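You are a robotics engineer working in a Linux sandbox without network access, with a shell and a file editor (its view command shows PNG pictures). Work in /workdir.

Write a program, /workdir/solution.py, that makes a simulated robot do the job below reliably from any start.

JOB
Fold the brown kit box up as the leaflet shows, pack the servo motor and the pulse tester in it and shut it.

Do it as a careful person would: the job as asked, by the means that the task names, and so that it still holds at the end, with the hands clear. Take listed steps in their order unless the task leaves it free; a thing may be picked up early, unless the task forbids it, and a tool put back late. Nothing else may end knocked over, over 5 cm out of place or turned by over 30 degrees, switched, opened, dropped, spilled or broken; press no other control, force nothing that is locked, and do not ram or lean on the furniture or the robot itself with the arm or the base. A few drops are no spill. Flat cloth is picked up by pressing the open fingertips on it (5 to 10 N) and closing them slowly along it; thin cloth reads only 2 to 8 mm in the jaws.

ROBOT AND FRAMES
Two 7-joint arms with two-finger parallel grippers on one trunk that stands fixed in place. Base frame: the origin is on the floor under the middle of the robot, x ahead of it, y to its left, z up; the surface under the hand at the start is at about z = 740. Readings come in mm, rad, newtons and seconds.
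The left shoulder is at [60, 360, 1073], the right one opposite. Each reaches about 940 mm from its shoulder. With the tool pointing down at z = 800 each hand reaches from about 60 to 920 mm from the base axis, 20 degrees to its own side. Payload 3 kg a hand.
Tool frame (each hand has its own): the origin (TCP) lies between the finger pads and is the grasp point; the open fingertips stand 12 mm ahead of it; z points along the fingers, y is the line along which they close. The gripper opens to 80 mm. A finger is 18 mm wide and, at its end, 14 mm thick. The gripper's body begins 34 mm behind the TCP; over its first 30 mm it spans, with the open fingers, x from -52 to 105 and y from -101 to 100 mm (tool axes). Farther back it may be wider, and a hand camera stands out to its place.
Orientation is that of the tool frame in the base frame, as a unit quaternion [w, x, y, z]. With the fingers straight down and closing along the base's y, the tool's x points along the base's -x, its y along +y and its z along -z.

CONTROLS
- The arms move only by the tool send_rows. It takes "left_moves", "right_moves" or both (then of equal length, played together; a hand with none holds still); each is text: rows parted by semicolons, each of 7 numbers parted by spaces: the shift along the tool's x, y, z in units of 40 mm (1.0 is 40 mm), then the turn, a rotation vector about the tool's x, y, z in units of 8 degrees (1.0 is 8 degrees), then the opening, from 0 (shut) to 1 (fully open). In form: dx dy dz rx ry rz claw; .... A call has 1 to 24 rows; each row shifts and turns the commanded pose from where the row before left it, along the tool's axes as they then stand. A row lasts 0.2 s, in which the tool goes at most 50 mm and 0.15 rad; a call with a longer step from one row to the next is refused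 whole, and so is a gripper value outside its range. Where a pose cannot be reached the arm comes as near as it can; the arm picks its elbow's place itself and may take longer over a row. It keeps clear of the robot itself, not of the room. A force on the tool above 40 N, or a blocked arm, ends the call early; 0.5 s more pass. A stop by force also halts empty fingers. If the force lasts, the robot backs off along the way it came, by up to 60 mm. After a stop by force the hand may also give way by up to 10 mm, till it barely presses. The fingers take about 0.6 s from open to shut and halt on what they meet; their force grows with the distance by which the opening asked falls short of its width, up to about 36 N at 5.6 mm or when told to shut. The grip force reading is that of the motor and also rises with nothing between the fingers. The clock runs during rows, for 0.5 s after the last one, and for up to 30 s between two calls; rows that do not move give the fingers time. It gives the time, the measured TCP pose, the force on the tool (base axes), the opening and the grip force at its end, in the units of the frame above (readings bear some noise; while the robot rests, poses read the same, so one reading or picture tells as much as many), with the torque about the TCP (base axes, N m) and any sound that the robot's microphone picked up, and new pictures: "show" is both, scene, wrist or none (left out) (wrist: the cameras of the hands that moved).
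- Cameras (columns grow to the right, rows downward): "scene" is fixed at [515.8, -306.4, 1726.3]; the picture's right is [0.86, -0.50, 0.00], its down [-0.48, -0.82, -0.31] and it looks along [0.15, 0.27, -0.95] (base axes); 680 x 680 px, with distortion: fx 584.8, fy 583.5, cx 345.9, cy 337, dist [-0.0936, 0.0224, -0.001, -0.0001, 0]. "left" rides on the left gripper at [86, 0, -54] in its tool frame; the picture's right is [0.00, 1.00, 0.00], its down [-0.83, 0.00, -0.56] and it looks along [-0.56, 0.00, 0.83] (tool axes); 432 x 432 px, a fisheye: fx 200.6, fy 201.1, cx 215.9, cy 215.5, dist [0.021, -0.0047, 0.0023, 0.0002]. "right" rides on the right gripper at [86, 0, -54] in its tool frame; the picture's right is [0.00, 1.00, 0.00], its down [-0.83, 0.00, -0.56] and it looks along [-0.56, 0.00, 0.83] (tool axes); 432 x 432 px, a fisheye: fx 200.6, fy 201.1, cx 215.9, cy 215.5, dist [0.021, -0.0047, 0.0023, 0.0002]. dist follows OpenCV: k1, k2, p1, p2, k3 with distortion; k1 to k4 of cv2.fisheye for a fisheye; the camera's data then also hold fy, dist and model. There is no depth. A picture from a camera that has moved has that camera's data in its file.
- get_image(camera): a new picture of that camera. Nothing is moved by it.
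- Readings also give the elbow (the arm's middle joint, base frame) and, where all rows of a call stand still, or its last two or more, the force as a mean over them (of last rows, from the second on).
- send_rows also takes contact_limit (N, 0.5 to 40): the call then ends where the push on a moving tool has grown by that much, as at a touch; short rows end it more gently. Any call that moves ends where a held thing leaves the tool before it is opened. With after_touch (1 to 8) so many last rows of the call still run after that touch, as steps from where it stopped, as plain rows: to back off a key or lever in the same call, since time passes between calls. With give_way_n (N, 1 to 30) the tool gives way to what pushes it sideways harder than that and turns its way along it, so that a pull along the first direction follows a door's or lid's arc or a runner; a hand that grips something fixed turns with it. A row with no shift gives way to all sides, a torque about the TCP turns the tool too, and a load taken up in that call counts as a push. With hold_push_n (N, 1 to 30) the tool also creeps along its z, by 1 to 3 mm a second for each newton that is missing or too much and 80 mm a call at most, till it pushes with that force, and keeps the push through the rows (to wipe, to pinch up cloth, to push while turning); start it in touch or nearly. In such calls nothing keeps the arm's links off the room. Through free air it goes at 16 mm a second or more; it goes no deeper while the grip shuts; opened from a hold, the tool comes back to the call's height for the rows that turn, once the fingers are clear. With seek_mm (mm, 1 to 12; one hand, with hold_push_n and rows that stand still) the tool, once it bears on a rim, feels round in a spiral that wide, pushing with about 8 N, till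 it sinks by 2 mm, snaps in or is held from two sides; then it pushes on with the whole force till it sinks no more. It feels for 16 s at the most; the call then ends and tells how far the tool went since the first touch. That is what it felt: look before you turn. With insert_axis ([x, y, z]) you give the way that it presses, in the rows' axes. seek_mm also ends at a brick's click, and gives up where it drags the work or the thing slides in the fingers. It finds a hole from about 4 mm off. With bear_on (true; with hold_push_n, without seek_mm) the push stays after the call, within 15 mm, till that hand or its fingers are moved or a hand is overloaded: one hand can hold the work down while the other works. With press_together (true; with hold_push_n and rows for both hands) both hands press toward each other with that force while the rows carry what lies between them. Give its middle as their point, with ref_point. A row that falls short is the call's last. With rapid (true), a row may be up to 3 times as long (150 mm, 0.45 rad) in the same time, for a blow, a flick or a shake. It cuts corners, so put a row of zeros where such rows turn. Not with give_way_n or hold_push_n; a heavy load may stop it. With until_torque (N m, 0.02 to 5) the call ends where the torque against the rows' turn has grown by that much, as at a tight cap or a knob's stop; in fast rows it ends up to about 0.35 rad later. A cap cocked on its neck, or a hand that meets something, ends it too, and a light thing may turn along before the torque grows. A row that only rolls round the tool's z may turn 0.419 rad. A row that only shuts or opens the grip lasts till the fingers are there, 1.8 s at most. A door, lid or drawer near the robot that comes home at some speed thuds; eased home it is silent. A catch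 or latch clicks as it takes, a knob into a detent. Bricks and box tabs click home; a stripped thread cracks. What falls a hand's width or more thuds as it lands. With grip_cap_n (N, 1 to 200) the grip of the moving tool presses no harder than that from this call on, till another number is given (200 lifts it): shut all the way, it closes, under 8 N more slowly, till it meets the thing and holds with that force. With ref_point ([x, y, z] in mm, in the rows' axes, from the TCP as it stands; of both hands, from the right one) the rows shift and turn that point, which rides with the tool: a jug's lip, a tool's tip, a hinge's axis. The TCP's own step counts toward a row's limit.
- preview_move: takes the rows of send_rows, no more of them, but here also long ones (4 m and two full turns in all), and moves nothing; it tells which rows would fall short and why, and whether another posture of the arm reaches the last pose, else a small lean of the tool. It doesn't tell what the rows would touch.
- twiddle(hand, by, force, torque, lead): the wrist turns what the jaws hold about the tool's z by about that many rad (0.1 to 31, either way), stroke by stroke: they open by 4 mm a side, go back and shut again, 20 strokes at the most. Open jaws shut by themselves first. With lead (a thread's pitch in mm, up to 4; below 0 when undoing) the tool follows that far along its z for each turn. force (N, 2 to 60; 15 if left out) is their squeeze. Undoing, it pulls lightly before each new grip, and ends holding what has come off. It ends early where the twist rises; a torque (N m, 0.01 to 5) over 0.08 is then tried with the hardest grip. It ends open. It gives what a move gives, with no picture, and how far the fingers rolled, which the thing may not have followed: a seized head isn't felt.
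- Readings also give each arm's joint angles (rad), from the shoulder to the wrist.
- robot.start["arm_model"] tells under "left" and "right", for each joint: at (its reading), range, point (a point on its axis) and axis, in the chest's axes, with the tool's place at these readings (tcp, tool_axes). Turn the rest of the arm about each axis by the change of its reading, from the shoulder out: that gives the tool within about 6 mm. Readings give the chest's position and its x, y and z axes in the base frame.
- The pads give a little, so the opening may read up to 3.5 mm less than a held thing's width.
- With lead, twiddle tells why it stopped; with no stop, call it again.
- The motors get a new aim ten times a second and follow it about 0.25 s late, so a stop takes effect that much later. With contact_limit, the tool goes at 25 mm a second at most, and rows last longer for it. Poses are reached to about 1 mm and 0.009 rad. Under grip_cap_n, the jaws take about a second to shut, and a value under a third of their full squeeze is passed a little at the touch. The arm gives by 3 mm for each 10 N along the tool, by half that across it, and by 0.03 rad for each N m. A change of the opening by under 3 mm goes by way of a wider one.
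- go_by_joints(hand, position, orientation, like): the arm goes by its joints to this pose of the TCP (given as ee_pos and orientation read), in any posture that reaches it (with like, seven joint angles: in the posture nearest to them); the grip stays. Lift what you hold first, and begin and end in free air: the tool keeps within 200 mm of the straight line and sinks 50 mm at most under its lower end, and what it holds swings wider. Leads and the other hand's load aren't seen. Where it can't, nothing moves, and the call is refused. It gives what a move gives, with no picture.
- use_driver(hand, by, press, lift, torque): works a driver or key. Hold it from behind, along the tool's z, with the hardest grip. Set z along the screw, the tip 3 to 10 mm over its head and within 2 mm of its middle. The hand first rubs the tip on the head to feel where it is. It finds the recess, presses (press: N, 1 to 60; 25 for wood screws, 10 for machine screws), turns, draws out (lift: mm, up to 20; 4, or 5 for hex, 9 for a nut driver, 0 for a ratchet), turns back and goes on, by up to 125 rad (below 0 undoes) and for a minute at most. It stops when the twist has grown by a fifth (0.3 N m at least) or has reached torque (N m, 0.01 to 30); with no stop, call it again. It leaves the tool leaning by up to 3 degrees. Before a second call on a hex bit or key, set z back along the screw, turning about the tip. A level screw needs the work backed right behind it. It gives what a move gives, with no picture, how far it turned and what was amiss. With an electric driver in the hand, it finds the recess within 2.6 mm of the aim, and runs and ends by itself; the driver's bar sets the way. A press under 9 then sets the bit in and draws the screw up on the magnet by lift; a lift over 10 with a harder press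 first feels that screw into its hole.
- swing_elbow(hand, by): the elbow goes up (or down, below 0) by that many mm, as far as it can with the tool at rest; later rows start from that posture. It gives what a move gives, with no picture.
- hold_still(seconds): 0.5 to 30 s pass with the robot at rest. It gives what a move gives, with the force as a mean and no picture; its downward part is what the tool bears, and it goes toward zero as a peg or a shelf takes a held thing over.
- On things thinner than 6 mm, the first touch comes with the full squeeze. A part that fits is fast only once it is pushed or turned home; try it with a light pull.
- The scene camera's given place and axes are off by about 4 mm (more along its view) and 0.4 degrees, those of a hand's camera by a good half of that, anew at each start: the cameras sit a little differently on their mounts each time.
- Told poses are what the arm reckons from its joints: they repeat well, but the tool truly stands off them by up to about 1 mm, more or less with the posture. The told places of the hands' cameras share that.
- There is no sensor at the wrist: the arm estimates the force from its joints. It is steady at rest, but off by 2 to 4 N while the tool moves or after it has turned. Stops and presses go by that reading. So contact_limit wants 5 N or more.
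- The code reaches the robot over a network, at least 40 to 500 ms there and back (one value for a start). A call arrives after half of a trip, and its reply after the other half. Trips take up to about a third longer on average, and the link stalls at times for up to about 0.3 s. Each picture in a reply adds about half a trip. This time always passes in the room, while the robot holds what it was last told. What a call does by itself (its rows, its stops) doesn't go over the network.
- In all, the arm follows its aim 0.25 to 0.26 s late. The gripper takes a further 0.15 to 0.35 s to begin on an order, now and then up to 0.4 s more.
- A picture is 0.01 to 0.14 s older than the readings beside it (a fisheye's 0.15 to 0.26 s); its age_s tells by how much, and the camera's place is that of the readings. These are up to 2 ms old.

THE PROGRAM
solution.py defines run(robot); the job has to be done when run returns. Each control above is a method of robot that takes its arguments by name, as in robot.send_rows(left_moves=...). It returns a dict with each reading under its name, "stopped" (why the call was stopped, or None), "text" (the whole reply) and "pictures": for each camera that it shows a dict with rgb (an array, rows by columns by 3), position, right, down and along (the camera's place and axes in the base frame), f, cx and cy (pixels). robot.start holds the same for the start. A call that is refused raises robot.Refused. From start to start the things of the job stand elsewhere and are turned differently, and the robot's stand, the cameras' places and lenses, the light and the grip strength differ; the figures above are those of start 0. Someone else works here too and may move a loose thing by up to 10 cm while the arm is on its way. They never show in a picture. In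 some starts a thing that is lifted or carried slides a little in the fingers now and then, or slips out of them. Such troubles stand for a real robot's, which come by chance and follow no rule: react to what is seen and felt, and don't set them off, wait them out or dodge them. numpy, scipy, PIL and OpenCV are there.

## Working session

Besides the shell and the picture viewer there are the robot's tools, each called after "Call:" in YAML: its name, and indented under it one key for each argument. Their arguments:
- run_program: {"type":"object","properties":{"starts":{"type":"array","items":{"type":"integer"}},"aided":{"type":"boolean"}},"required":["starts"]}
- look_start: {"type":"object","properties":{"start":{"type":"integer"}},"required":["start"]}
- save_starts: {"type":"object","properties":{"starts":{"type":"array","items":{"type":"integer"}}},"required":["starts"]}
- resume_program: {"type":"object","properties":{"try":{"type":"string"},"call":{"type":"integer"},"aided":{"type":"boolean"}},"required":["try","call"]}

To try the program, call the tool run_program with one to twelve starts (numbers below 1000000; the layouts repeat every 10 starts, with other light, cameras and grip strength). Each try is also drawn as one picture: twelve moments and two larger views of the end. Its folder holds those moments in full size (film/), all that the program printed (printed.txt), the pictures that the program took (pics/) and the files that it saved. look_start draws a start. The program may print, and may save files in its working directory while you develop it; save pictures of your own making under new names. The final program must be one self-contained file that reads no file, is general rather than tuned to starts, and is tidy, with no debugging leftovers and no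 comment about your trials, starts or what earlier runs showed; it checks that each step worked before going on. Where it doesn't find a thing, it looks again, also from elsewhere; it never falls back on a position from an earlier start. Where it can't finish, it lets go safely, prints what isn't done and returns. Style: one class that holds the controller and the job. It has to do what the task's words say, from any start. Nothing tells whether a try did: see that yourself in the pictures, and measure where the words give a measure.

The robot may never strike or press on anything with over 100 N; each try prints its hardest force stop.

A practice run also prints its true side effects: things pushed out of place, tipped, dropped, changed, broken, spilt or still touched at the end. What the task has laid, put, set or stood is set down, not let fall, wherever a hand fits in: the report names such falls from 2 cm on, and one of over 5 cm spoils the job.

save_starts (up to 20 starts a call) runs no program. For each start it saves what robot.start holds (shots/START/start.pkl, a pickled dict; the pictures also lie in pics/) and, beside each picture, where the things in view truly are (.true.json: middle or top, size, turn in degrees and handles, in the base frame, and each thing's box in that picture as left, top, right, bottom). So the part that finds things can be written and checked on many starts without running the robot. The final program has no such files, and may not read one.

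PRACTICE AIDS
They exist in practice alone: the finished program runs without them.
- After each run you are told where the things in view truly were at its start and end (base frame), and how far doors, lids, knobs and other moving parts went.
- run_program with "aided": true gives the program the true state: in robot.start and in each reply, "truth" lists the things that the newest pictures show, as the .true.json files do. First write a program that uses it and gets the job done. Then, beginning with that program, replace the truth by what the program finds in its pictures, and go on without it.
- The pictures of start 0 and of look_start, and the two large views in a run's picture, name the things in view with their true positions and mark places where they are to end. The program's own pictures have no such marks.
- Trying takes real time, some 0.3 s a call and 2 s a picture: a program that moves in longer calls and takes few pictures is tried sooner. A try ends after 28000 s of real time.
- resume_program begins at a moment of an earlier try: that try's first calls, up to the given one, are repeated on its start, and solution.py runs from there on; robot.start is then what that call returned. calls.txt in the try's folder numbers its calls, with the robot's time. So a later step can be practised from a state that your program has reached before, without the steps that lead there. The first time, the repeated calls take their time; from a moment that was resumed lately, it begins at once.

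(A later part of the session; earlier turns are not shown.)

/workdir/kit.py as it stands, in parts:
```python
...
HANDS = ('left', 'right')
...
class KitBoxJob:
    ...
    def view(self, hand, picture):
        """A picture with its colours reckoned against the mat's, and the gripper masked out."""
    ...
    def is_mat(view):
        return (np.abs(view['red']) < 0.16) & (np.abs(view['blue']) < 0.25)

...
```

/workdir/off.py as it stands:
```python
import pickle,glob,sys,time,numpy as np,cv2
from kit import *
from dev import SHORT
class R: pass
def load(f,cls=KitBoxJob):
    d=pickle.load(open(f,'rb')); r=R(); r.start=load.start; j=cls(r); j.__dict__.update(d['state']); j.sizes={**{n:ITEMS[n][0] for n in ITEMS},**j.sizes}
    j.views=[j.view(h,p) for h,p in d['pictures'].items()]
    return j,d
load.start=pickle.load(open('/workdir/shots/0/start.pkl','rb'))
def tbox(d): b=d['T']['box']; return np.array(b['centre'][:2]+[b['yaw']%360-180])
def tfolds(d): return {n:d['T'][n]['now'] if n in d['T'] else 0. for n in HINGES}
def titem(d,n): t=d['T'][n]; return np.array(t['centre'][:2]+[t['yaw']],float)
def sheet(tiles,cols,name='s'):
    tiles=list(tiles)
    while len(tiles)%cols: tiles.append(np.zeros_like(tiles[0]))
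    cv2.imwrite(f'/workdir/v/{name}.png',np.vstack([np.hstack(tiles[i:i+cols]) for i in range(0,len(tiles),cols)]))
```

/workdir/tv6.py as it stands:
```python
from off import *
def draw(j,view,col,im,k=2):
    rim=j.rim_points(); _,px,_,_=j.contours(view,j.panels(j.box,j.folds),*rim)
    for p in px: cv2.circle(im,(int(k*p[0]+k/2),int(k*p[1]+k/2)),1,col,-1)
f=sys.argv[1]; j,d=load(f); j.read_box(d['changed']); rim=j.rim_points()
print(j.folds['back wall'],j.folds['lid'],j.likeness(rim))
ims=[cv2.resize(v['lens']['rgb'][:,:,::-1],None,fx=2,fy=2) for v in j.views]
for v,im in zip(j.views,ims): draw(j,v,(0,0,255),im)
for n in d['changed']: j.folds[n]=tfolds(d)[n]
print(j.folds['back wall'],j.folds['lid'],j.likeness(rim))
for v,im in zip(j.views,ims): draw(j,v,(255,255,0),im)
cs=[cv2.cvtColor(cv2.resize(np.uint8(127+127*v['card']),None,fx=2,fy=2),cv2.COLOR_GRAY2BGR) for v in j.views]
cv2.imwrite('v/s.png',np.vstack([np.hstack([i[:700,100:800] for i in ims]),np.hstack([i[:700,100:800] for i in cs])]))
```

```bash
cd /workdir; cat src/fold.py
```

```text
    # ---- Sliding the box ----

    def by_edge(self, inset, y):
        """The place square to the table's edge whose middle lies that far in from it."""
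        x0, y0, yaw = self.edge
        return np.append(self.point((inset, y - y0, 0.), self.edge)[:2], yaw)

    def lid_place(self):
        """Where the lid is folded: no farther to the right than lets the left hand reach the lid's root."""
        across = self.edge[0] + 50. - SHOULDER['left'][0]
        return self.by_edge(33., SHOULDER['left'][1] + 160. - np.sqrt((REACH - 10) ** 2 - across ** 2))

    def tray_place(self):
        """Where the walls are folded, midway between the arms; the near side overhangs."""
        return self.by_edge(41., self.lid_place()[1] - 85.)

    def stands_at(self, place, inset=3., along=12., yaw=1.5):
        u, v = self.local(self.box, place)
        return abs(u) < inset and abs(v) < along and abs(self.box[2] - place[2]) < yaw

    def glide(self, start, goal):
        """Places from start to goal, easing in and out."""
        count = int((np.linalg.norm(goal[:2] - start[:2]) + 6 * abs(goal[2] - start[2])) / 12) + 2
        return [start + (goal - start) * t for t in (1 - np.cos(np.linspace(0, np.pi, count + 1)[1:])) / 2]

    def slide_blank(self, goal):
        """Clamp the flat blank end to end between the shut fingers and slide it."""
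        start = self.box.copy()
        while np.linalg.norm(self.point((-12., FRONT_END + 17, 0.), start)[:2] - SHOULDER['left']) > REACH:
            start[:2] += 2 * ray(start[2] + 90)
            if start[1] > SHOULDER['left'][1]:
                raise RuntimeError('the blank is out of reach')
        heights = dict.fromkeys(HANDS, 0.)

        def jaw(hand, place, gap, up=0.):
            v = FRONT_END + 9 + gap if hand == 'left' else FLAP_END - 9 - gap
            return self.at((-8., v, heights[hand] + up), facing(SIDEWAYS[hand]), 0., place=place)

        for up in (70., 25., 8.):
            self.move(up / 3 + 2, left=[jaw('left', start, 8., up)], right=[jaw('right', self.box, 8., up)])
        for hand, place in (('left', start), ('right', self.box)):
            if self.go(hand, jaw(hand, place, 8., -4.), step=1.5, contact_limit=7.):
                heights[hand] = self.reply[hand + '_ee_pos'][2] - TABLE - TIP
            if heights[hand] > 2:
                raise RuntimeError('the %s fingers came down on something' % hand)
            self.go(hand, jaw(hand, place, 8., 0.8))
        slack = self.force('left') - self.force('right')
        for gap in (-1.5, -2.3, -3.1):
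            self.move(4., **{hand: [jaw(hand, start, gap, 0.8)] for hand in HANDS})
            if (self.force('left') - self.force('right') - slack)[:2] @ ray(start[2] + 90) > 9:
                break
        self.move(**{hand: [jaw(hand, place, gap, 0.8) for place in self.glide(start, goal)] for hand in HANDS})
        self.move(5., **{hand: [jaw(hand, goal, 8., 1.)] for hand in HANDS})
        self.box = goal

    def drag_tray(self, goal):
        """Pinch the finished front wall and drag the box by it."""
        self.approach(left=self.at((0., 83., 30.), facing(0), 40.))
        if not 5 < self.grip('left', 0., grip_cap_n=200.) < 15:
            raise RuntimeError('the front wall is not between the fingers')
        self.go('left', *[self.at((0., 83., 30.), facing(0), 0., place=place) for place in self.glide(self.box, goal)])
        self.grip('left', 40.)
        self.box = goal

    def push_onto_table(self, goal):
        """Push the shut box by its near wall till none of it overhangs."""
        def fingers(place, gap):
            return self.at((-92. - gap, 0., 18.), facing(0), place=place)

        self.park('left')
        self.approach(right=fingers(self.box, 10.))
        self.go('right', fingers(self.box, 0.), *[fingers(place, 0.) for place in self.glide(self.box, goal)],
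                fingers(goal, 12.), step=8.)
        self.box = goal

    # ---- Folding ----

    def scoop(self, crease, outward, length, angle, tilt, depth=12., push=2., lean=0.):
        """The right hand's outer pad under the free edge of a panel that stands at that angle."""
        def plane(a):
            cos, sin = ray(a)
            return cos * outward + sin * Z, cos * Z - sin * outward

        along, inward = plane(angle)
        edge = np.asarray(crease) + length * along - 1.5 * inward
        along, inward = plane(max(angle, 90 - tilt))
        axes = turn(np.cross(Z, outward), tilt) @ turn(X, lean) @ facing(90)
        return self.at(edge - depth * along + push * inward, axes, part=(0., -40. * outward[0], TIP))

    def fold_far(self, crease, length, held, v, fold, lean):
        """Fold a panel that lies on the table: rock the card over the table's edge to get under it."""
        pivot = np.array([-self.local(self.point((0., held[1], 0.)), self.edge)[0], 0., 0.])

        def rocked(spot, rock):
            return pivot + turn(Y, -rock) @ (np.asarray(spot) - pivot)

        def holder(rock, depth):
            return self.sunk('left', self.at(rocked((*held, 3.), rock), turn(Y, -rock) @ facing(-90)), depth)

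        def finger(rock, angle, depth, push=2., tilt=18.):
            return self.scoop(rocked((crease, v, 1.5), rock), X, length, angle, tilt, depth, push, lean)

        rock = 9.
        room = rocked((crease + length, v, 1.5), rock)[2] - 8.3 - 9 * ray(lean)[1]
        deepest = room / ray(18)[0]
        ready = finger(rock, rock, deepest, -12.)
        self.approach(left=self.shifted(holder(0., 0.), up=6), right=self.shifted(ready, up=10))
        self.move(5., left=[holder(0., 0.)] + [holder(a, 4.) for a in np.linspace(0., rock, 4)], right=[ready])
        self.go('right', finger(rock, rock, deepest, 3.), step=5.)
        shares = span(0., 1., 0.21)
        self.move(left=[holder(rock * (1 - t), 4 + 4 * t) for t in shares],
                  right=[finger(rock * (1 - t), rock + (38 - rock) * t, deepest + (12 - deepest) * t, 4.)
                         for t in shares])
        self.bear('left', 24.)
        self.crease(lambda angle, tilt: finger(0., angle, 12. if angle < 60 else 10., tilt=tilt), 38., 18., *fold)

    def fold_near(self, crease, length, v, fold, lean):
        """Fold a panel that overhangs the table's edge."""
        def finger(angle, tilt, push=2.):
            return self.scoop((-crease, v, 1.5), -X, length, angle, tilt, 14. if angle < 60 else 12., push, lean)

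        self.approach(right=self.shifted(finger(0., 25., -8.), u=-8))
        self.crease(finger, 0., 25., *fold)

    def crease(self, finger, start, tilt, most, last_tilt):
        """Sweep a panel over, hold it there, and let it come back on the finger."""
        def path(angles):
            return [finger(a, np.interp(a, [120., most], [tilt, last_tilt])) for a in angles]

        self.go('right', *path([start, *span(start, most, 9.)] + [most] * 10), *path(span(most, 0.46 * most, 9.)))

    def fold_side(self, side):
        if side == 'far':
            self.fold_far(81.5, 48., (-28., 58.), -58., (160., 25.), 0.)
        else:
            self.press('left', self.at((5., 97., 3.), facing(-180)), 22.)
            self.fold_near(81.5, 48., -62., (156., 25.), 0.)

    def fold_wing(self, side):
        if side == 'far':
            self.fold_far(77., 39.5, (-23., -153.), -258., (175., 6.), 15.)
        else:
            self.press('left', self.at((12., -160., 3.), facing(-90), 40.), 22.)
            self.fold_near(77., 39.5, -262., (175., 6.), 15.)

    def fold_ears(self, end):
        """Swing each ear in with one finger, then pinch it against its side wall."""
        if end == 'back':
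            hand, forward, gap = 'right', -Y, 12.
            self.press('left', self.at((5., 97., 3.), facing(-180)), 22.)
        else:
            hand, forward, gap = 'left', Y, 15.
            self.press('right', self.at((0., -58., 3.), facing(90)), 22.)
        for ear, inward in (('far %s ear' % end, -X), ('near %s ear' % end, X)):
            if self.folds[ear] > EAR_FOLDED:
                continue

            def finger(out, across, swing, opening, up=0.):
                cos, sin = ray(swing)
                along, ahead = cos * forward + sin * inward, cos * inward - sin * forward
                cos, sin = ray(np.interp(swing, [8., 50.], [4., 18.]))
                x_axis, z_axis = -cos * ahead - sin * Z, sin * ahead - cos * Z
                y_axis = np.cross(z_axis, x_axis)
                spot = (83. + out) * forward + (across - 83.5) * inward + (13. + up) * Z
                part = (-9., np.sign(y_axis @ along) * (opening / 2 + 7), TIP)
                return self.at(spot, np.column_stack([x_axis, y_axis, z_axis]), opening, part)

            arc = [finger(*44 * ray(a - 2), max(a, 8.), 50.) for a in np.linspace(0., 90., 12)]
            pinch, loose = finger(-29., gap + 7.5, 90., gap), finger(-29., 36., 90., 44.)
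            self.approach(**{hand: finger(44., -22., 8., 50.)})
            self.go(hand, *arc, finger(-29., 36., 90., 42.), pinch, pinch, pinch, step=12.)
            self.go(hand, loose, loose, finger(0., 42., 90., 50., 4.), finger(10., 42., 90., 50., 60.), step=20.)
            self.go(hand, self.over(self.aim[hand], HOVER))

    def lift_end(self, hand, edge, angle, u, lean, depth, push=2.):
        """A leaning hand's far finger under the free edge (v, height) of a panel at one end."""
        sign = 1. if hand == 'left' else -1.
        cos, sin = ray(max(angle, 90 - lean))
        v, height = np.asarray(edge) - depth * np.array([sign * cos, sin]) + push * np.array([-sign * sin, cos])
        return self.at((u, v, height), turn(X, -sign * lean) @ facing(SIDEWAYS[hand]), part=(-9., sign * 47., TIP))

    def raise_front(self):
        """Swing the front wall up by its overhanging corner and tip its top over the ears."""
        def finger(angle, push=2.):
            crease, length = ((86.5, 1.5), 101.5) if angle <= 100 else ((84., 50.), 52.)
            slope = angle if angle <= 100 else angle + (180 - angle) / 8
            edge = crease + length * ray(slope) + 1.5 * ray(slope - 90)
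            return self.lift_end('left', edge, slope, -58., 25., 15., push)

        self.press('right', self.at((0., -58., 3.), facing(90)), 22.)
        self.approach(left=self.shifted(finger(0., -10.), v=9))
        self.go('left', finger(0., -6.), *map(finger, [0., *span(0., 100., 8.), *span(100., 170., 9.)]))
        self.go('left', *map(finger, [*span(170., 100., 9.), *span(100., 50., 9.)]), finger(50., -20.))

    def lock_front(self):
        """Roll the inner wall down over the ears and press on the wall's top till the tabs click."""
        def fingers(angle):
            """The inner finger holds the inner wall at that angle while the outer one backs the front wall."""
            lean = np.interp(angle, [215., 262.], [20., 0.])
            crease = np.array([np.interp(angle, [100., 190.], ends) for ends in ([83., 79.5], [55., 49.5])])
            length = np.interp(angle, [100., 159., 160., 220.], [32., 40., 26., 30.])
            v, height = crease + length * ray(angle) + ray(angle - 90)
            opening = 41. if angle < 212 else (90.5 - v) / ray(lean)[0]
            pad = -opening / 2 - (14. if angle < 160 else 0.)
            return self.at((40., v, height), turn(X, -lean) @ facing(0), opening, (0., pad, TIP))

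        def astride(height):
            return self.at((40., 83., height), facing(0), 0.)

        start = 100. if self.folds['wall top'] + self.folds['inner wall'] < 60 else 165.
        locked = self.clicks + 2
        self.press('right', self.at((0., -62., 3.), facing(90)), 22.)
        self.approach(left=self.shifted(fingers(start), v=60, up=-6))
        self.go('left', fingers(start), *map(fingers, span(start, 180., 8.)), step=15.)
        for angle in (187., 194., 201., 208., 218., 230., 243., 255., 266.):
            self.ease('left', fingers(angle))
        self.grip('left', 0., grip_cap_n=200.)
        self.grip('left', 0., grip_cap_n=5.)
        self.go('left', astride(10.), self.sunk('left', astride(7.), 4.), step=2.5)
        for newtons, cap in [(20., 8.), (24., 4.)] + [(28., 2.), (28., 10.), (28., 5.), (28., 3.)] * TRIES:
            if self.clicks >= locked:
                break
            self.bear('left', newtons)
            self.grip('left', 0., grip_cap_n=cap)
        self.go('left', astride(9.), step=5.)
        self.grip('left', 30., grip_cap_n=200.)

    @staticmethod
    def on_lid(wall, slope, length, out=1.5):
        """(v, height) of a spot on the lid's outside; wall and slope are angles from flat."""
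        spot = (86.5, 1.5) + 48 * ray(wall) + length * ray(slope) + out * ray(slope - 90)
        return spot * (-1., 1.)

    def hold_front(self, newtons):
        """Press on the front wall's top, leaning away from the lid's path."""
        self.press('left', self.at((0., 83., WALL), turn(X, -35) @ facing(-90), 50., (9., 0., TIP)), newtons)

    def raise_back(self):
        """Swing the lid over till the back wall stands upright; both spring half way back."""
        def by_edge(slope, push=2.5):
            wall = np.interp(slope, [0., 15., 60., 135.], [0., 8., 33., 88.])
            lean = np.interp(slope, [5., 30., 80., 135.], [25., 42., 42., 25.])
            depth = np.interp(slope, [0., 30.], [14., 18.])
            return self.lift_end('right', self.on_lid(wall, slope, 202.5), slope, -53., lean, depth, push)

        def fingertips(v, height, lean):
            return self.at((0., v, max(height, 11.)), turn(X, lean) @ facing(90), 40., (-9., 0., TIP))

        def from_behind(slope):
            wall = np.interp(slope, [0., 60., 135.], [0., 38., 88.])
            length = np.interp(slope, [0., 20., 50., 135.], [167., 156., 140., 146.])
            lean = np.interp(slope, [0., 40., 80., 135.], [25., 42., 42., 25.])
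            return fingertips(*self.on_lid(wall, slope, length), lean)

        self.hold_front(15.)
        if self.folds['flap'] < 20:
            finger, start = by_edge, self.shifted(by_edge(0., -10.), v=-6)
        else:
            finger, start = from_behind, fingertips(-336., 11., 25.)
        self.approach(right=start)
        self.go('right', finger(0.), step=10.)
        self.folds.update(LID_UP)
        self.go('right', *map(finger, span(0., 135., 4.5)))
        self.go('right', *map(finger, span(135., 42., 5.)), self.shifted(finger(42.), v=-50))

    def lay_lid_down(self):
        """Lay the lid back on the table, which backs it while its wings are creased."""
        def finger(slope, gap=0.):
            wall = np.interp(slope, [8., 54.], [0., 37.])
            return self.at((0., *self.on_lid(wall, slope, 180., -1.5 - gap)), facing(90), 40., (9., 0., TIP))

        slope = self.slope()
        self.hold_front(15.)
        self.approach(right=finger(slope, 30.))
        self.go('right', *map(finger, [*span(slope, 0., 4.)] + [0.] * 10), *map(finger, span(0., 25., 6.)))
        self.folds.update(LID_DOWN)

    def fold_flap(self):
        def finger(angle, push=2.):
            edge = ((297.5, 1.5) + 39.5 * ray(angle) + 1.5 * ray(angle - 90)) * (-1., 1.)
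            return self.lift_end('right', edge, angle, -53., 25., 12., push)

        self.press('left', self.at((12., -160., 3.), facing(-90), 40.), 22.)
        self.approach(right=self.shifted(finger(0., -10.), v=-6))
        sweep = map(finger, [0., *span(0., 100., 9.), *span(100., 45., 9.)])
        self.go('right', finger(0., -6.), *sweep, finger(45., -20.))

    def shut_lid(self):
        """The right hand cradles back wall and lid and lowers them; the left tucks the flap in."""
        def behind(slope):
            wall = np.interp(slope, [54., 100.], [37., 68.])
            return self.at((0., *self.on_lid(wall, slope, 148.)), turn(X, 35) @ facing(0), part=(0., 101., -34.))

        def fingertip(slope):
            wall, lean = np.interp(slope, [100., 135.], [68., 88.]), np.interp(slope, [100., 135.], [35., 45.])
            return self.at((0., *self.on_lid(wall, slope, 82.)), turn(X, lean) @ facing(0), part=(0., 54., TIP))

        def cradle(ajar):
            """The rear finger holds the back wall upright and the front one the lid that far open."""
            offset = 1.5 - ray(ajar + 90) @ (-2., -16.5)
            lean = ajar + np.degrees(np.arcsin(offset / 80))
            return self.at((0., -88.5, 33.), turn(X, lean) @ facing(0), part=(0., -40., TIP))

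        def tucker(v, height):
            return self.at((0., v, height), turn(X, -30) @ facing(-90), 50., (-9., 0., TIP))

        def on_flap(ajar, fold):
            return tucker(*(-86.5, 49.5) + 163 * ray(ajar) + 25 * ray(ajar - fold) + 1.5 * ray(ajar - fold + 90))

        self.hold_front(10.)
        start = self.shifted(behind(54.), v=-35)
        above = self.shifted(start, v=-40, up=90)
        self.go('right', self.over(above, OVER_LID), above, start)
        self.go('right', *map(behind, span(48., 100., 6.)), *map(fingertip, span(97., 135., 5.5)), cradle(41.))
        self.go('left', self.shifted(self.aim['left'], up=20), self.shifted(self.aim['left'], v=70, up=30), step=20.)
        self.go('right', *map(cradle, span(41., 22., 4.)))
        self.go('left', self.shifted(on_flap(22., 35.), v=40, up=10), on_flap(22., 35.),
                *[on_flap(22., fold) for fold in span(35., 98., 9.5)], step=20.)
        self.move(left=[on_flap(18., 101.), on_flap(14., 104.), tucker(75., 64.), tucker(76., 64.)],
                  right=[cradle(ajar) for ajar in (18., 14., 12., 10.)])
        self.go('left', tucker(90., 66.), tucker(130., 100.), step=15.)
        self.go('right', *map(cradle, (7., 4., 1., -1., -2., -2.)))
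        self.go('right', self.shifted(cradle(-2.), v=-8, up=8), self.shifted(cradle(-2.), v=-40, up=70),
                self.shifted(cradle(-2.), v=-220, up=120), step=20.)
```

```bash
cd /workdir; python tv6.py runs/047_start62/box_0225_x.pkl; python tx1.py
```

```text
28.92794391310673 5.658765058142668 877.37335
35.5 5.8 891.8404
108
0 r [44 57 42] [101  77  52] [ 0.49 -0.1   1.35] [153 136 108] [0.35 0.04 2.32] 0.85 -1.0 0.0
57 r [54 66 48] [122  90  60] [ 0.47 -0.1   1.35] [174 147 112] [0.34 0.04 2.17] 0.85 -0.98 0.0
68 r [57 74 59] [126  99  72] [ 0.47 -0.1   1.34] [148 132 104] [ 0.36 -0.02  1.76] 0.91 -0.66 0.0
37 r [59 74 58] [125  96  68] [ 0.47 -0.1   1.29] [193 170 138] [0.34 0.03 2.24] 0.93 -1.0 0.0
5 l [59 75 56] [122  94  62] [ 0.48 -0.11  1.24] [184 161 122] [0.35 0.01 2.11] 0.95 -0.94 0.0
48 r [58 76 60] [121  96  68] [ 0.47 -0.1   1.26] [176 160 132] [0.34 0.04 2.06] 0.96 -1.0 0.0
0 l [63 76 56] [126  94  62] [ 0.47 -0.11  1.23] [181 154 117] [0.34 0.01 1.99] 0.94 -0.98 0.0
36 r [62 82 63] [133 107  75] [ 0.47 -0.11  1.3 ] [185 169 136] [0.34 0.03 2.03] 0.93 -1.0 0.0
60 l [63 85 66] [124 103  71] [ 0.47 -0.11  1.2 ] [178 166 130] [0.35 0.01 1.92] 0.95 -0.97 0.0
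47 l [66 87 65] [129 104  70] [ 0.47 -0.11  1.19] [156 142 105] [ 0.36 -0.01  1.61] 0.96 -0.86 0.0
49 r [68 90 69] [138 113  77] [ 0.47 -0.1   1.24] [197 183 144] [0.34 0.03 1.99] 0.95 -1.0 0.0
24 r [71 91 71] [150 119  84] [ 0.47 -0.1   1.3 ] [208 189 153] [0.34 0.02 2.03] 0.92 -1.0 0.0
24 l [71 93 73] [151 123  87] [ 0.46 -0.11  1.31] [196 180 144] [0.34 0.   1.9 ] 0.92 -0.99 0.0
59 r [70 95 75] [144 120  85] [ 0.47 -0.1   1.26] [200 188 152] [0.35 0.01 1.95] 0.95 -1.0 0.0
9 l [74 96 77] [156 127  92] [ 0.46 -0.11  1.31] [215 197 159] [ 0.35 -0.    2.01] 0.92 -0.99 0.0
66 r [ 81 100  76] [169 130  89] [ 0.45 -0.1   1.29] [225 195 153] [0.34 0.03 1.92] 0.89 -1.0 0.0
7 r [ 83 101  77] [174 131  90] [ 0.45 -0.1   1.29] [218 184 140] [ 0.34 -0.    1.8 ] 0.86 -0.89 0.0
21 l [ 83 103  80] [166 131  90] [ 0.45 -0.11  1.26] [236 210 164] [0.33 0.01 2.  ] 0.87 -0.99 0.0
65 l [ 78 104  83] [154 128  91] [ 0.46 -0.11  1.23] [219 206 165] [0.34 0.   1.95] 0.93 -0.99 0.0
50 l [ 80 104  79] [158 130  88] [ 0.45 -0.11  1.24] [212 194 149] [0.34 0.01 1.84] 0.89 -0.99 0.0
27 l [ 86 104  77] [165 125  82] [ 0.46 -0.11  1.19] [234 201 150] [0.34 0.01 1.89] 0.9 -0.98 0.0
54 r [ 75 105  83] [159 137  98] [ 0.46 -0.1   1.3 ] [216 211 172] [0.34 0.03 1.97] 0.93 -1.0 0.0
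32 l [ 82 105  79] [169 136  92] [ 0.45 -0.11  1.29] [217 194 149] [0.34 0.   1.83] 0.91 -1.0 0.0
65 r [ 78 106  84] [161 135  97] [ 0.46 -0.1   1.27] [249 241 198] [0.32 0.03 2.24] 0.93 -1.0 0.0
40 l [ 83 109  88] [150 121  86] [ 0.47 -0.12  1.11] [220 201 162] [ 0.34 -0.    1.82] 0.97 -0.98 0.0
2 r [ 88 113  91] [176 142 102] [ 0.45 -0.11  1.25] [243 222 180] [0.34 0.01 1.93] 0.93 -1.0 0.0
40 r [ 89 114  90] [171 138  97] [ 0.46 -0.11  1.2 ] [218 196 156] [0.35 0.   1.7 ] 0.94 -0.88 0.0
51 l [ 90 115  89] [175 142  98] [ 0.45 -0.11  1.22] [227 206 157] [ 0.34 -0.01  1.76] 0.9 -0.96 0.0
3 l [ 90 120  95] [177 147 105] [ 0.45 -0.11  1.22] [250 232 185] [0.34 0.   1.92] 0.9 -0.96 0.0
55 r [ 87 124 108] [181 161 127] [ 0.45 -0.1   1.29] [255 255 253] [0.34 0.13 2.03] 0.92 -1.0 0.0
62 r [149 176 131] [255 215 144] [ 0.33 -0.1   1.22] [255 255 253] [0.16 0.28 1.44] -0.24 -1.0 0.94
worst card [('62', 'r', -0.23999999463558197), ('0', 'r', 0.8500000238418579), ('57', 'r', 0.8500000238418579), ('7', 'r', 0.8600000143051147), ('47', 'r', 0.8700000047683716), ('50', 'r', 0.8700000047683716), ('66', 'l', 0.8700000047683716), ('21', 'l', 0.8700000047683716)]
worst floor [('68', 'r', -0.6600000262260437), ('47', 'r', -0.7900000214576721), ('53', 'r', -0.800000011920929), ('51', 'r', -0.8100000023841858), ('47', 'l', -0.8600000143051147), ('4', 'r', -0.8600000143051147), ('45', 'l', -0.8799999952316284), ('40', 'r', -0.8799999952316284)]
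```

Call:
save_starts:
  starts: [200,201,202,203,204,205,206,207,208,209,210,211,212,213,214,215,216,217,218,219]

```text
shots/200: start.pkl, pics/000_scene.true.json, pics/000_right.true.json, pics/000_left.true.json
shots/201: start.pkl, pics/000_scene.true.json, pics/000_right.true.json, pics/000_left.true.json
shots/202: start.pkl, pics/000_scene.true.json, pics/000_right.true.json, pics/000_left.true.json
shots/203: start.pkl, pics/000_scene.true.json, pics/000_right.true.json, pics/000_left.true.json
shots/204: start.pkl, pics/000_scene.true.json, pics/000_right.true.json, pics/000_left.true.json
shots/205: start.pkl, pics/000_scene.true.json, pics/000_right.true.json, pics/000_left.true.json
shots/206: start.pkl, pics/000_scene.true.json, pics/000_right.true.json, pics/000_left.true.json
shots/207: start.pkl, pics/000_scene.true.json, pics/000_right.true.json, pics/000_left.true.json
shots/208: start.pkl, pics/000_scene.true.json, pics/000_right.true.json, pics/000_left.true.json
shots/209: start.pkl, pics/000_scene.true.json, pics/000_right.true.json, pics/000_left.true.json
shots/210: start.pkl, pics/000_scene.true.json, pics/000_right.true.json, pics/000_left.true.json
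shots/211: start.pkl, pics/000_scene.true.json, pics/000_right.true.json, pics/000_left.true.json
shots/212: start.pkl, pics/000_scene.true.json, pics/000_right.true.json, pics/000_left.true.json
shots/213: start.pkl, pics/000_scene.true.json, pics/000_right.true.json, pics/000_left.true.json
shots/214: start.pkl, pics/000_scene.true.json, pics/000_right.true.json, pics/000_left.true.json
shots/215: start.pkl, pics/000_scene.true.json, pics/000_right.true.json, pics/000_left.true.json
shots/216: start.pkl, pics/000_scene.true.json, pics/000_right.true.json, pics/000_left.true.json
shots/217: start.pkl, pics/000_scene.true.json, pics/000_right.true.json, pics/000_left.true.json
shots/218: start.pkl, pics/000_scene.true.json, pics/000_right.true.json, pics/000_left.true.json
shots/219: start.pkl, pics/000_scene.true.json, pics/000_right.true.json, pics/000_left.true.json
```

Call:
save_starts:
  starts: [220,221,222,223,224,225,226,227,228,229,230,231,232,233,234,235,236,237,238,239]

```text
shots/220: start.pkl, pics/000_scene.true.json, pics/000_right.true.json, pics/000_left.true.json
shots/221: start.pkl, pics/000_scene.true.json, pics/000_right.true.json, pics/000_left.true.json
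shots/222: start.pkl, pics/000_scene.true.json, pics/000_right.true.json, pics/000_left.true.json
shots/223: start.pkl, pics/000_scene.true.json, pics/000_right.true.json, pics/000_left.true.json
shots/224: start.pkl, pics/000_scene.true.json, pics/000_right.true.json, pics/000_left.true.json
shots/225: start.pkl, pics/000_scene.true.json, pics/000_right.true.json, pics/000_left.true.json
shots/226: start.pkl, pics/000_scene.true.json, pics/000_right.true.json, pics/000_left.true.json
shots/227: start.pkl, pics/000_scene.true.json, pics/000_right.true.json, pics/000_left.true.json
shots/228: start.pkl, pics/000_scene.true.json, pics/000_right.true.json, pics/000_left.true.json
shots/229: start.pkl, pics/000_scene.true.json, pics/000_right.true.json, pics/000_left.true.json
shots/230: start.pkl, pics/000_scene.true.json, pics/000_right.true.json, pics/000_left.true.json
shots/231: start.pkl, pics/000_scene.true.json, pics/000_right.true.json, pics/000_left.true.json
shots/232: start.pkl, pics/000_scene.true.json, pics/000_right.true.json, pics/000_left.true.json
shots/233: start.pkl, pics/000_scene.true.json, pics/000_right.true.json, pics/000_left.true.json
shots/234: start.pkl, pics/000_scene.true.json, pics/000_right.true.json, pics/000_left.true.json
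shots/235: start.pkl, pics/000_scene.true.json, pics/000_right.true.json, pics/000_left.true.json
shots/236: start.pkl, pics/000_scene.true.json, pics/000_right.true.json, pics/000_left.true.json
shots/237: start.pkl, pics/000_scene.true.json, pics/000_right.true.json, pics/000_left.true.json
shots/238: start.pkl, pics/000_scene.true.json, pics/000_right.true.json, pics/000_left.true.json
shots/239: start.pkl, pics/000_scene.true.json, pics/000_right.true.json, pics/000_left.true.json
```

Call:
save_starts:
  starts: [240,241,242,243,244,245,246,247,248,249,250,251,252,253,254,255,256,257,258,62]

```text
shots/240: start.pkl, pics/000_scene.true.json, pics/000_right.true.json, pics/000_left.true.json
shots/241: start.pkl, pics/000_scene.true.json, pics/000_right.true.json, pics/000_left.true.json
shots/242: start.pkl, pics/000_scene.true.json, pics/000_right.true.json, pics/000_left.true.json
shots/243: start.pkl, pics/000_scene.true.json, pics/000_right.true.json, pics/000_left.true.json
shots/244: start.pkl, pics/000_scene.true.json, pics/000_right.true.json, pics/000_left.true.json
shots/245: start.pkl, pics/000_scene.true.json, pics/000_right.true.json, pics/000_left.true.json
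shots/246: start.pkl, pics/000_scene.true.json, pics/000_right.true.json, pics/000_left.true.json
shots/247: start.pkl, pics/000_scene.true.json, pics/000_right.true.json, pics/000_left.true.json
shots/248: start.pkl, pics/000_scene.true.json, pics/000_right.true.json, pics/000_left.true.json
shots/249: start.pkl, pics/000_scene.true.json, pics/000_right.true.json, pics/000_left.true.json
shots/250: start.pkl, pics/000_scene.true.json, pics/000_right.true.json, pics/000_left.true.json
shots/251: start.pkl, pics/000_scene.true.json, pics/000_right.true.json, pics/000_left.true.json
shots/252: start.pkl, pics/000_scene.true.json, pics/000_right.true.json, pics/000_left.true.json
shots/253: start.pkl, pics/000_scene.true.json, pics/000_right.true.json, pics/000_left.true.json
shots/254: start.pkl, pics/000_scene.true.json, pics/000_right.true.json, pics/000_left.true.json
shots/255: start.pkl, pics/000_scene.true.json, pics/000_right.true.json, pics/000_left.true.json
shots/256: start.pkl, pics/000_scene.true.json, pics/000_right.true.json, pics/000_left.true.json
shots/257: start.pkl, pics/000_scene.true.json, pics/000_right.true.json, pics/000_left.true.json
shots/258: start.pkl, pics/000_scene.true.json, pics/000_right.true.json, pics/000_left.true.json
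shots/62: start.pkl, pics/000_scene.true.json, pics/000_right.true.json, pics/000_left.true.json
```

```bash
cd /workdir; cat > tx2.py <<'E'
from off import *
rows=[]
for f in glob.glob('shots/*/start.pkl'):
    s=pickle.load(open(f,'rb')); r=R(); r.start=s; j=KitBoxJob(r)
    for h in HANDS:
        p=s['pictures'][h]
        try: v=j.view(h,p)
        except Exception as e: print(f,h,e); continue
        mat=j.is_mat(v)&(v['valid']>0); rgb=p['rgb']
        g=cv2.cvtColor(rgb,cv2.COLOR_RGB2GRAY).astype(np.float32)
        rows.append((np.median(rgb[mat][:,1]),f.split('/')[1],h,np.median(rgb[mat],0),rgb))
rows.sort(key=lambda r:r[0])
print([int(r[0]) for r in rows])
for r in rows[:5]+rows[-8:]: print(r[1:4])
sheet([cv2.putText(r[4][:,:,::-1].copy(),r[1]+r[2],(5,20),0,.7,(255,255,255),2) for r in rows[:4]+rows[-8:]],4)
E
python tx2.py; cat shots/62/pics/000_right.json
```

```text
[68, 68, 74, 81, 82, 82, 82, 83, 83, 86, 86, 88, 88, 88, 90, 92, 92, 92, 92, 92, 93, 93, 94, 95, 95, 95, 96, 96, 96, 97, 97, 97, 97, 98, 98, 98, 98, 98, 99, 99, 99, 100, 100, 100, 100, 100, 101, 101, 101, 102, 102, 102, 102, 102, 102, 103, 103, 103, 104, 104, 104, 104, 104, 104, 104, 105, 105, 105, 106, 106, 106, 106, 107, 107, 107, 107, 107, 108, 108, 108, 108, 108, 109, 110, 110, 110, 110, 110, 110, 110, 110, 110, 111, 111, 111, 111, 112, 112, 112, 112, 112, 113, 113, 113, 113, 113, 114, 114, 114, 115, 115, 115, 116, 116, 117, 117, 117, 117, 117, 117, 117, 117, 118, 118, 118, 118, 118, 119, 119, 120, 120, 120, 121, 121, 121, 121, 121, 122, 122, 122, 123, 123, 123, 124, 124, 124, 124, 124, 125, 127, 127, 129, 133, 134, 138, 145, 149, 158, 170, 175]
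('0', 'right', array([53., 68., 52.]))
('247', 'right', array([51., 68., 53.]))
('17', 'right', array([55., 74., 58.]))
('241', 'right', array([63., 81., 61.]))
('251', 'right', array([58., 82., 72.]))
('207', 'left', array([102., 133., 101.]))
('203', 'left', array([ 97., 134., 106.]))
('17', 'left', array([105., 138., 111.]))
('214', 'right', array([111., 145., 121.]))
('3', 'left', array([110., 149., 120.]))
('10', 'left', array([124., 158., 120.]))
('257', 'left', array([135., 170., 135.]))
('62', 'right', array([147., 175., 131.]))
{"position": [449.8, -333.3, 1099.9], "right": [-0.0003, 1.0, -0.0001], "down": [0.8281, 0.0003, 0.5606], "along": [0.5606, 0.0001, -0.8281], "f": 200.6, "cx": 215.9, "cy": 215.5, "fy": 201.1, "dist": [0.021, -0.0047, 0.0023, 0.0002], "model": "fisheye", "age_s": 0.245}
```

View /workdir/v/s.png

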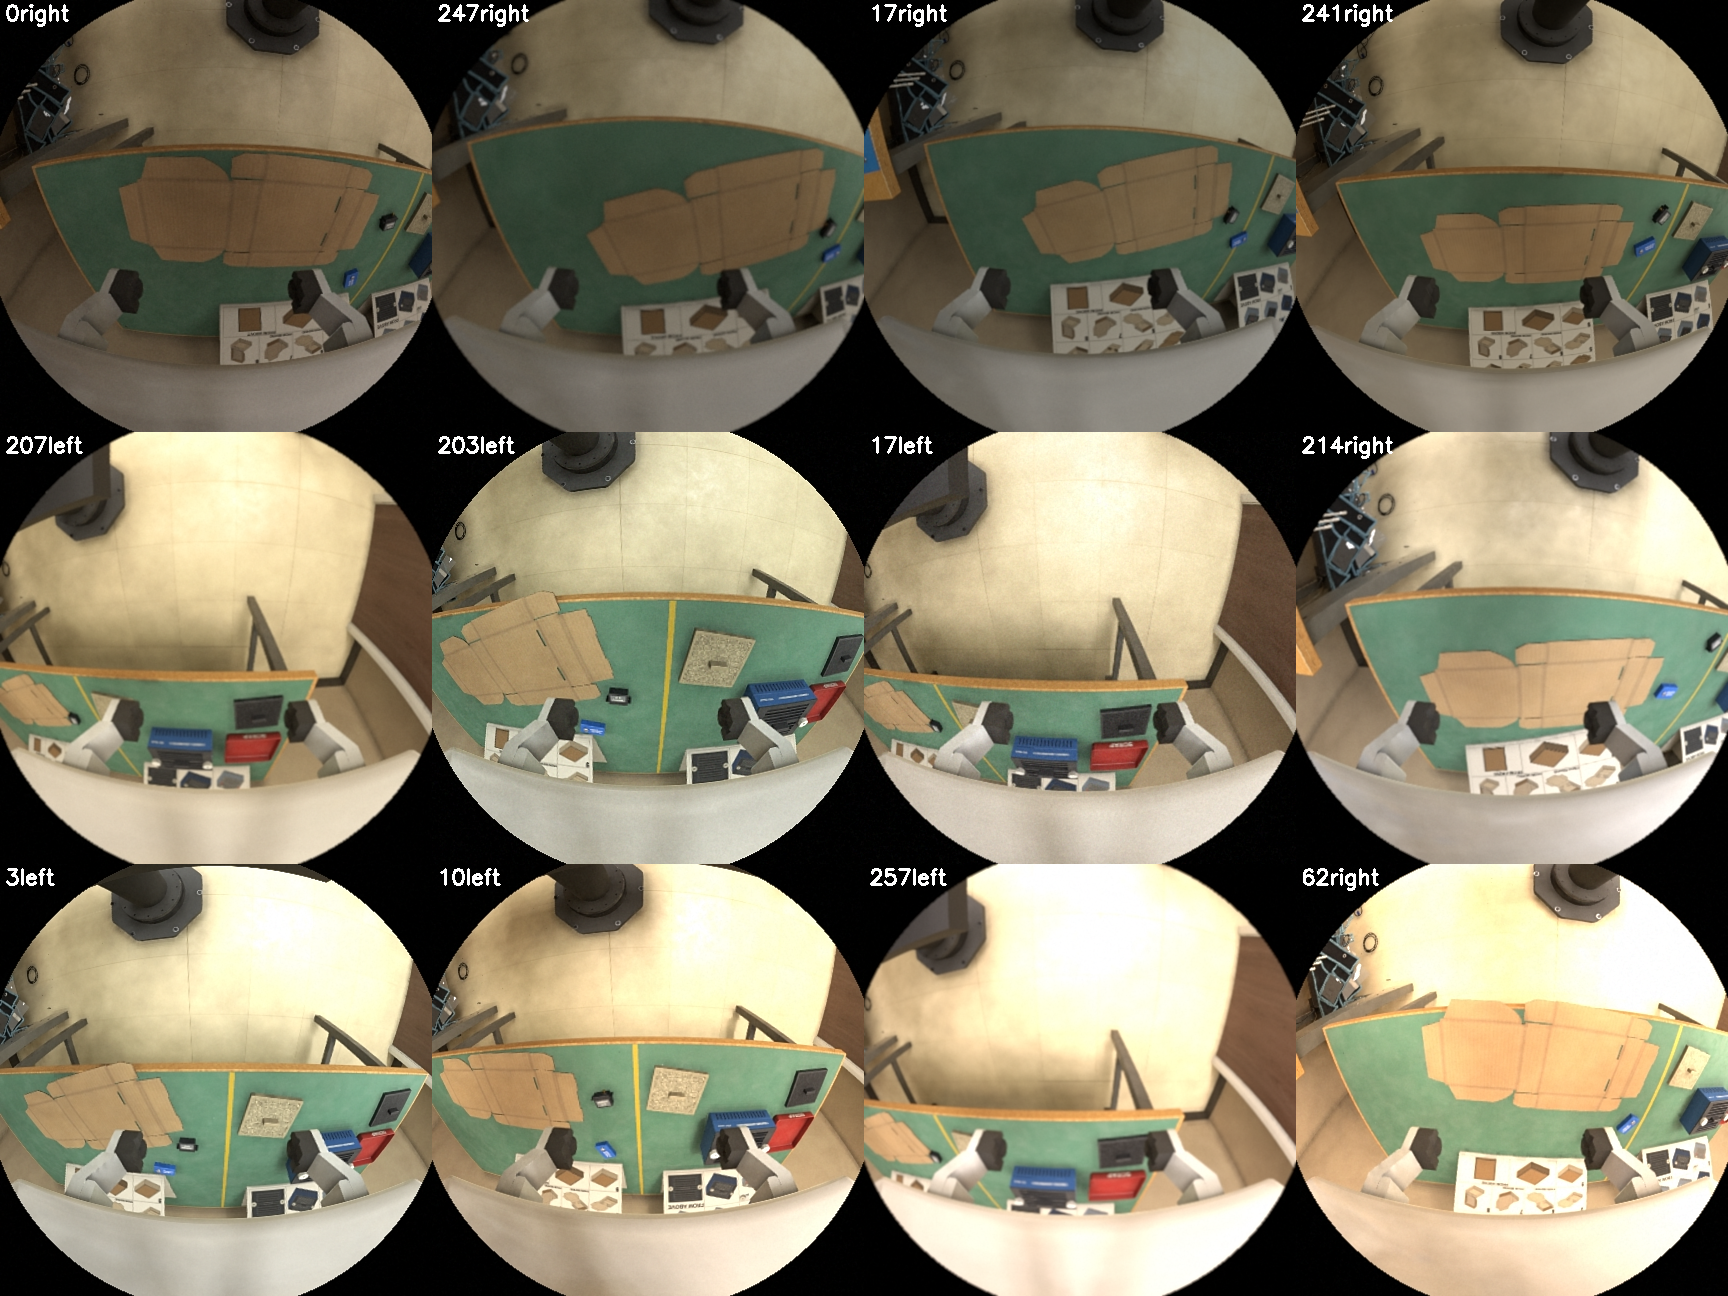

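```bash
cd /workdir; cat > tx3.py <<'E'
from off import *
rows=[]
for f in glob.glob('shots/*/start.pkl'):
    s=pickle.load(open(f,'rb')); r=R(); r.start=s; j=KitBoxJob(r)
    for h in HANDS:
        p=s['pictures'][h]; v=j.view(h,p)
        mat=j.is_mat(v)&(v['valid']>0); rgb=p['rgb'].astype(float)+3
        m=np.median(rgb[mat],0); inner=cv2.erode(np.uint8(mat),np.ones((7,7)))>0
        g=rgb[...,1].astype(np.float32); noise=np.std((g-cv2.GaussianBlur(g,(0,0),1.5))[inner])/m[1]
        gr=np.hypot(cv2.Sobel(g,cv2.CV_32F,1,0),cv2.Sobel(g,cv2.CV_32F,0,1))/8/m[1]
        rows.append((f.split('/')[1]+h[0],np.log(m[0]/m[1]),np.log(m[2]/m[1]),noise,np.percentile(gr[v['valid']>0],99.5),np.std(v['red'][inner])))
for k,n in enumerate(('red','blue','noise','sharp','redsd'),1):
    rows.sort(key=lambda r:r[k]); print(n,[(r[0],round(float(r[k]),3)) for r in rows[:5]+[rows[len(rows)//2]]+rows[-5:]])
E
python tx3.py
```

```text
red [('211l', -0.502), ('16l', -0.37), ('217r', -0.342), ('238r', -0.336), ('251r', -0.332), ('14l', -0.263), ('7r', -0.198), ('4l', -0.186), ('11r', -0.18), ('202l', -0.177), ('62r', -0.171)]
blue [('258r', -0.322), ('11r', -0.3), ('222r', -0.299), ('222l', -0.294), ('202r', -0.288), ('203l', -0.229), ('209l', -0.148), ('251r', -0.125), ('248r', -0.119), ('256l', -0.093), ('211l', -0.092)]
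noise [('1l', 0.006), ('245l', 0.007), ('250l', 0.007), ('224l', 0.008), ('218l', 0.008), ('227r', 0.012), ('250r', 0.022), ('254r', 0.022), ('222r', 0.023), ('213r', 0.023), ('251r', 0.024)]
sharp [('257l', 0.23), ('244l', 0.243), ('207l', 0.26), ('249l', 0.261), ('227l', 0.271), ('243l', 0.363), ('219r', 0.492), ('6r', 0.493), ('205r', 0.501), ('251r', 0.519), ('8r', 0.524)]
redsd [('214r', 0.017), ('203r', 0.017), ('204r', 0.017), ('234r', 0.017), ('257r', 0.017), ('208r', 0.019), ('211l', 0.023), ('222r', 0.023), ('237l', 0.023), ('202l', 0.025), ('251r', 0.025)]
```

```bash
cd /workdir; cat > tx4.py <<'E'
from off import *
rows=[]
fs=sorted(glob.glob('runs/047*/*_*_?.pkl'))+sorted(glob.glob('runs/043*/item_*.pkl'))
for f in fs:
    j,d=load(f)
    for v in j.views:
        val=v['valid']>0; mat=j.is_mat(v)&val
        rows.append((f[5:],mat.sum()/val.sum(),np.percentile(v['red'][val],10),np.percentile(v['red'][val],15),np.mean(v['red'][val]<-0.16)))
print(len(rows))
for k,n in enumerate(('share','p10','p15','bluish'),1):
    rows.sort(key=lambda r:r[k]); print(n,[(r[0],round(float(r[k]),3)) for r in rows[:3]+[rows[len(rows)//2]]+rows[-3:]])
E
python tx4.py
```

```text
1058
share [('043_start59/item_0278_s.pkl', 0.018), ('043_start59/item_0285_s.pkl', 0.019), ('043_start59/item_0269_s.pkl', 0.02), ('047_start62/item_0149_s.pkl', 0.384), ('047_start67/box_0024_x.pkl', 0.775), ('047_start69/box_0024_x.pkl', 0.778), ('047_start61/box_0022_x.pkl', 0.796)]
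p10 [('047_start64/box_0045_x.pkl', -0.043), ('047_start66/box_0022_x.pkl', -0.038), ('047_start61/box_0022_x.pkl', -0.033), ('047_start64/box_0184_x.pkl', -0.016), ('043_start59/item_0285_s.pkl', 0.294), ('047_start68/item_0273_s.pkl', 0.295), ('043_start57/item_0348_p.pkl', 0.295)]
p15 [('047_start64/box_0045_x.pkl', -0.028), ('047_start66/box_0022_x.pkl', -0.027), ('047_start67/item_0255_p.pkl', -0.025), ('047_start61/box_0242_x.pkl', -0.007), ('047_start67/item_0268_p.pkl', 0.323), ('043_start59/item_0285_s.pkl', 0.325), ('047_start68/item_0273_s.pkl', 0.336)]
bluish [('047_start68/box_0012_x.pkl', 0.0), ('047_start67/box_0024_x.pkl', 0.0), ('047_start69/box_0024_x.pkl', 0.0), ('043_start50/item_0007_s.pkl', 0.004), ('043_start59/item_0386_p.pkl', 0.028), ('047_start61/box_0022_x.pkl', 0.035), ('047_start64/box_0045_x.pkl', 0.041)]
```

```bash
cd /workdir; cat > tx5.py <<'E'
from off import *
np.set_printoptions(precision=2,suppress=True,linewidth=200)
for r in sorted(glob.glob('runs/047*')):
    rows={'left':[],'right':[]}
    for f in sorted(glob.glob(r+'/*_*_?.pkl'),key=lambda f:f[-10:]):
        j,d=load(f)
        for h,v in zip(d['pictures'],j.views):
            val=v['valid']>0; mat=j.is_mat(v)&val; m=np.median(v['lens']['rgb'][mat]+3.,0)
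            rows[h].append((np.log(m[0]/m[1]),np.log(m[2]/m[1]),m[1]))
    for h in rows:
        a=np.array(rows[h]); print(r[5:],h[0],len(a),'first',a[0],'min',a.min(0),'med',np.median(a,0),'max',a.max(0))
E
python tx5.py
```

```text
047_start53 l 37 first [ -0.26  -0.26 104.  ] min [-0.27 -0.28 83.  ] med [-0.26 -0.27 97.  ] max [ -0.24  -0.24 113.  ]
047_start53 r 32 first [ -0.28  -0.22 105.  ] min [-0.3  -0.26 84.  ] med [-0.29 -0.24 97.  ] max [ -0.27  -0.22 107.  ]
047_start60 l 33 first [ -0.3   -0.24 104.  ] min [-0.3  -0.26 81.  ] med [-0.28 -0.25 94.  ] max [ -0.26  -0.23 104.  ]
047_start60 r 28 first [ -0.27  -0.2  101.  ] min [-0.29 -0.21 91.  ] med [-0.27 -0.2  98.  ] max [ -0.26  -0.19 107.  ]
047_start61 l 35 first [ -0.24  -0.23 120.  ] min [-0.26 -0.26 88.  ] med [ -0.23  -0.25 102.  ] max [ -0.22  -0.23 120.  ]
047_start61 r 30 first [-0.24 -0.29 88.  ] min [-0.25 -0.31 76.  ] med [-0.24 -0.29 86.5 ] max [ -0.21  -0.28 108.  ]
047_start62 l 42 first [ -0.31  -0.21 121.  ] min [-0.31 -0.24 97.  ] med [ -0.31  -0.22 109.5 ] max [ -0.29  -0.21 122.  ]
047_start62 r 45 first [ -0.17  -0.28 190.  ] min [ -0.18  -0.29 159.  ] med [ -0.17  -0.28 183.  ] max [ -0.15  -0.27 210.  ]
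047_start64 l 37 first [ -0.26  -0.27 106.  ] min [-0.27 -0.29 89.  ] med [ -0.25  -0.27 100.  ] max [ -0.23  -0.26 123.  ]
047_start64 r 30 first [ -0.28  -0.26 114.  ] min [-0.29 -0.28 86.  ] med [-0.28 -0.27 99.5 ] max [ -0.25  -0.25 116.  ]
047_start65 l 45 first [ -0.29  -0.21 119.  ] min [-0.3  -0.23 85.  ] med [ -0.28  -0.22 102.  ] max [ -0.26  -0.21 119.  ]
047_start65 r 35 first [ -0.29  -0.22 116.  ] min [-0.31 -0.23 95.  ] med [ -0.3   -0.22 104.  ] max [ -0.27  -0.21 116.  ]
047_start66 l 34 first [ -0.21  -0.26 117.  ] min [-0.22 -0.29 85.  ] med [-0.2  -0.27 96.5 ] max [ -0.19  -0.26 117.  ]
047_start66 r 29 first [ -0.21  -0.25 116.  ] min [-0.22 -0.27 89.  ] med [ -0.21  -0.27 104.  ] max [ -0.18  -0.25 119.  ]
047_start67 l 34 first [-0.27 -0.19 96.  ] min [-0.29 -0.22 72.  ] med [-0.27 -0.21 85.  ] max [ -0.26  -0.19 101.  ]
047_start67 r 29 first [-0.32 -0.17 98.  ] min [-0.33 -0.19 77.  ] med [-0.32 -0.17 91.  ] max [-0.3  -0.16 98.  ]
047_start68 l 36 first [-0.26 -0.19 86.  ] min [-0.27 -0.21 76.  ] med [-0.26 -0.19 86.  ] max [-0.25 -0.17 95.  ]
047_start68 r 31 first [-0.26 -0.2  88.  ] min [-0.27 -0.22 72.  ] med [-0.25 -0.2  81.  ] max [-0.23 -0.19 91.  ]
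047_start69 l 39 first [ -0.23  -0.23 124.  ] min [-0.23 -0.25 89.  ] med [ -0.22  -0.24 101.  ] max [ -0.2   -0.23 124.  ]
047_start69 r 33 first [ -0.28  -0.24 109.  ] min [-0.29 -0.25 89.  ] med [ -0.28  -0.24 103.  ] max [ -0.25  -0.23 117.  ]
```

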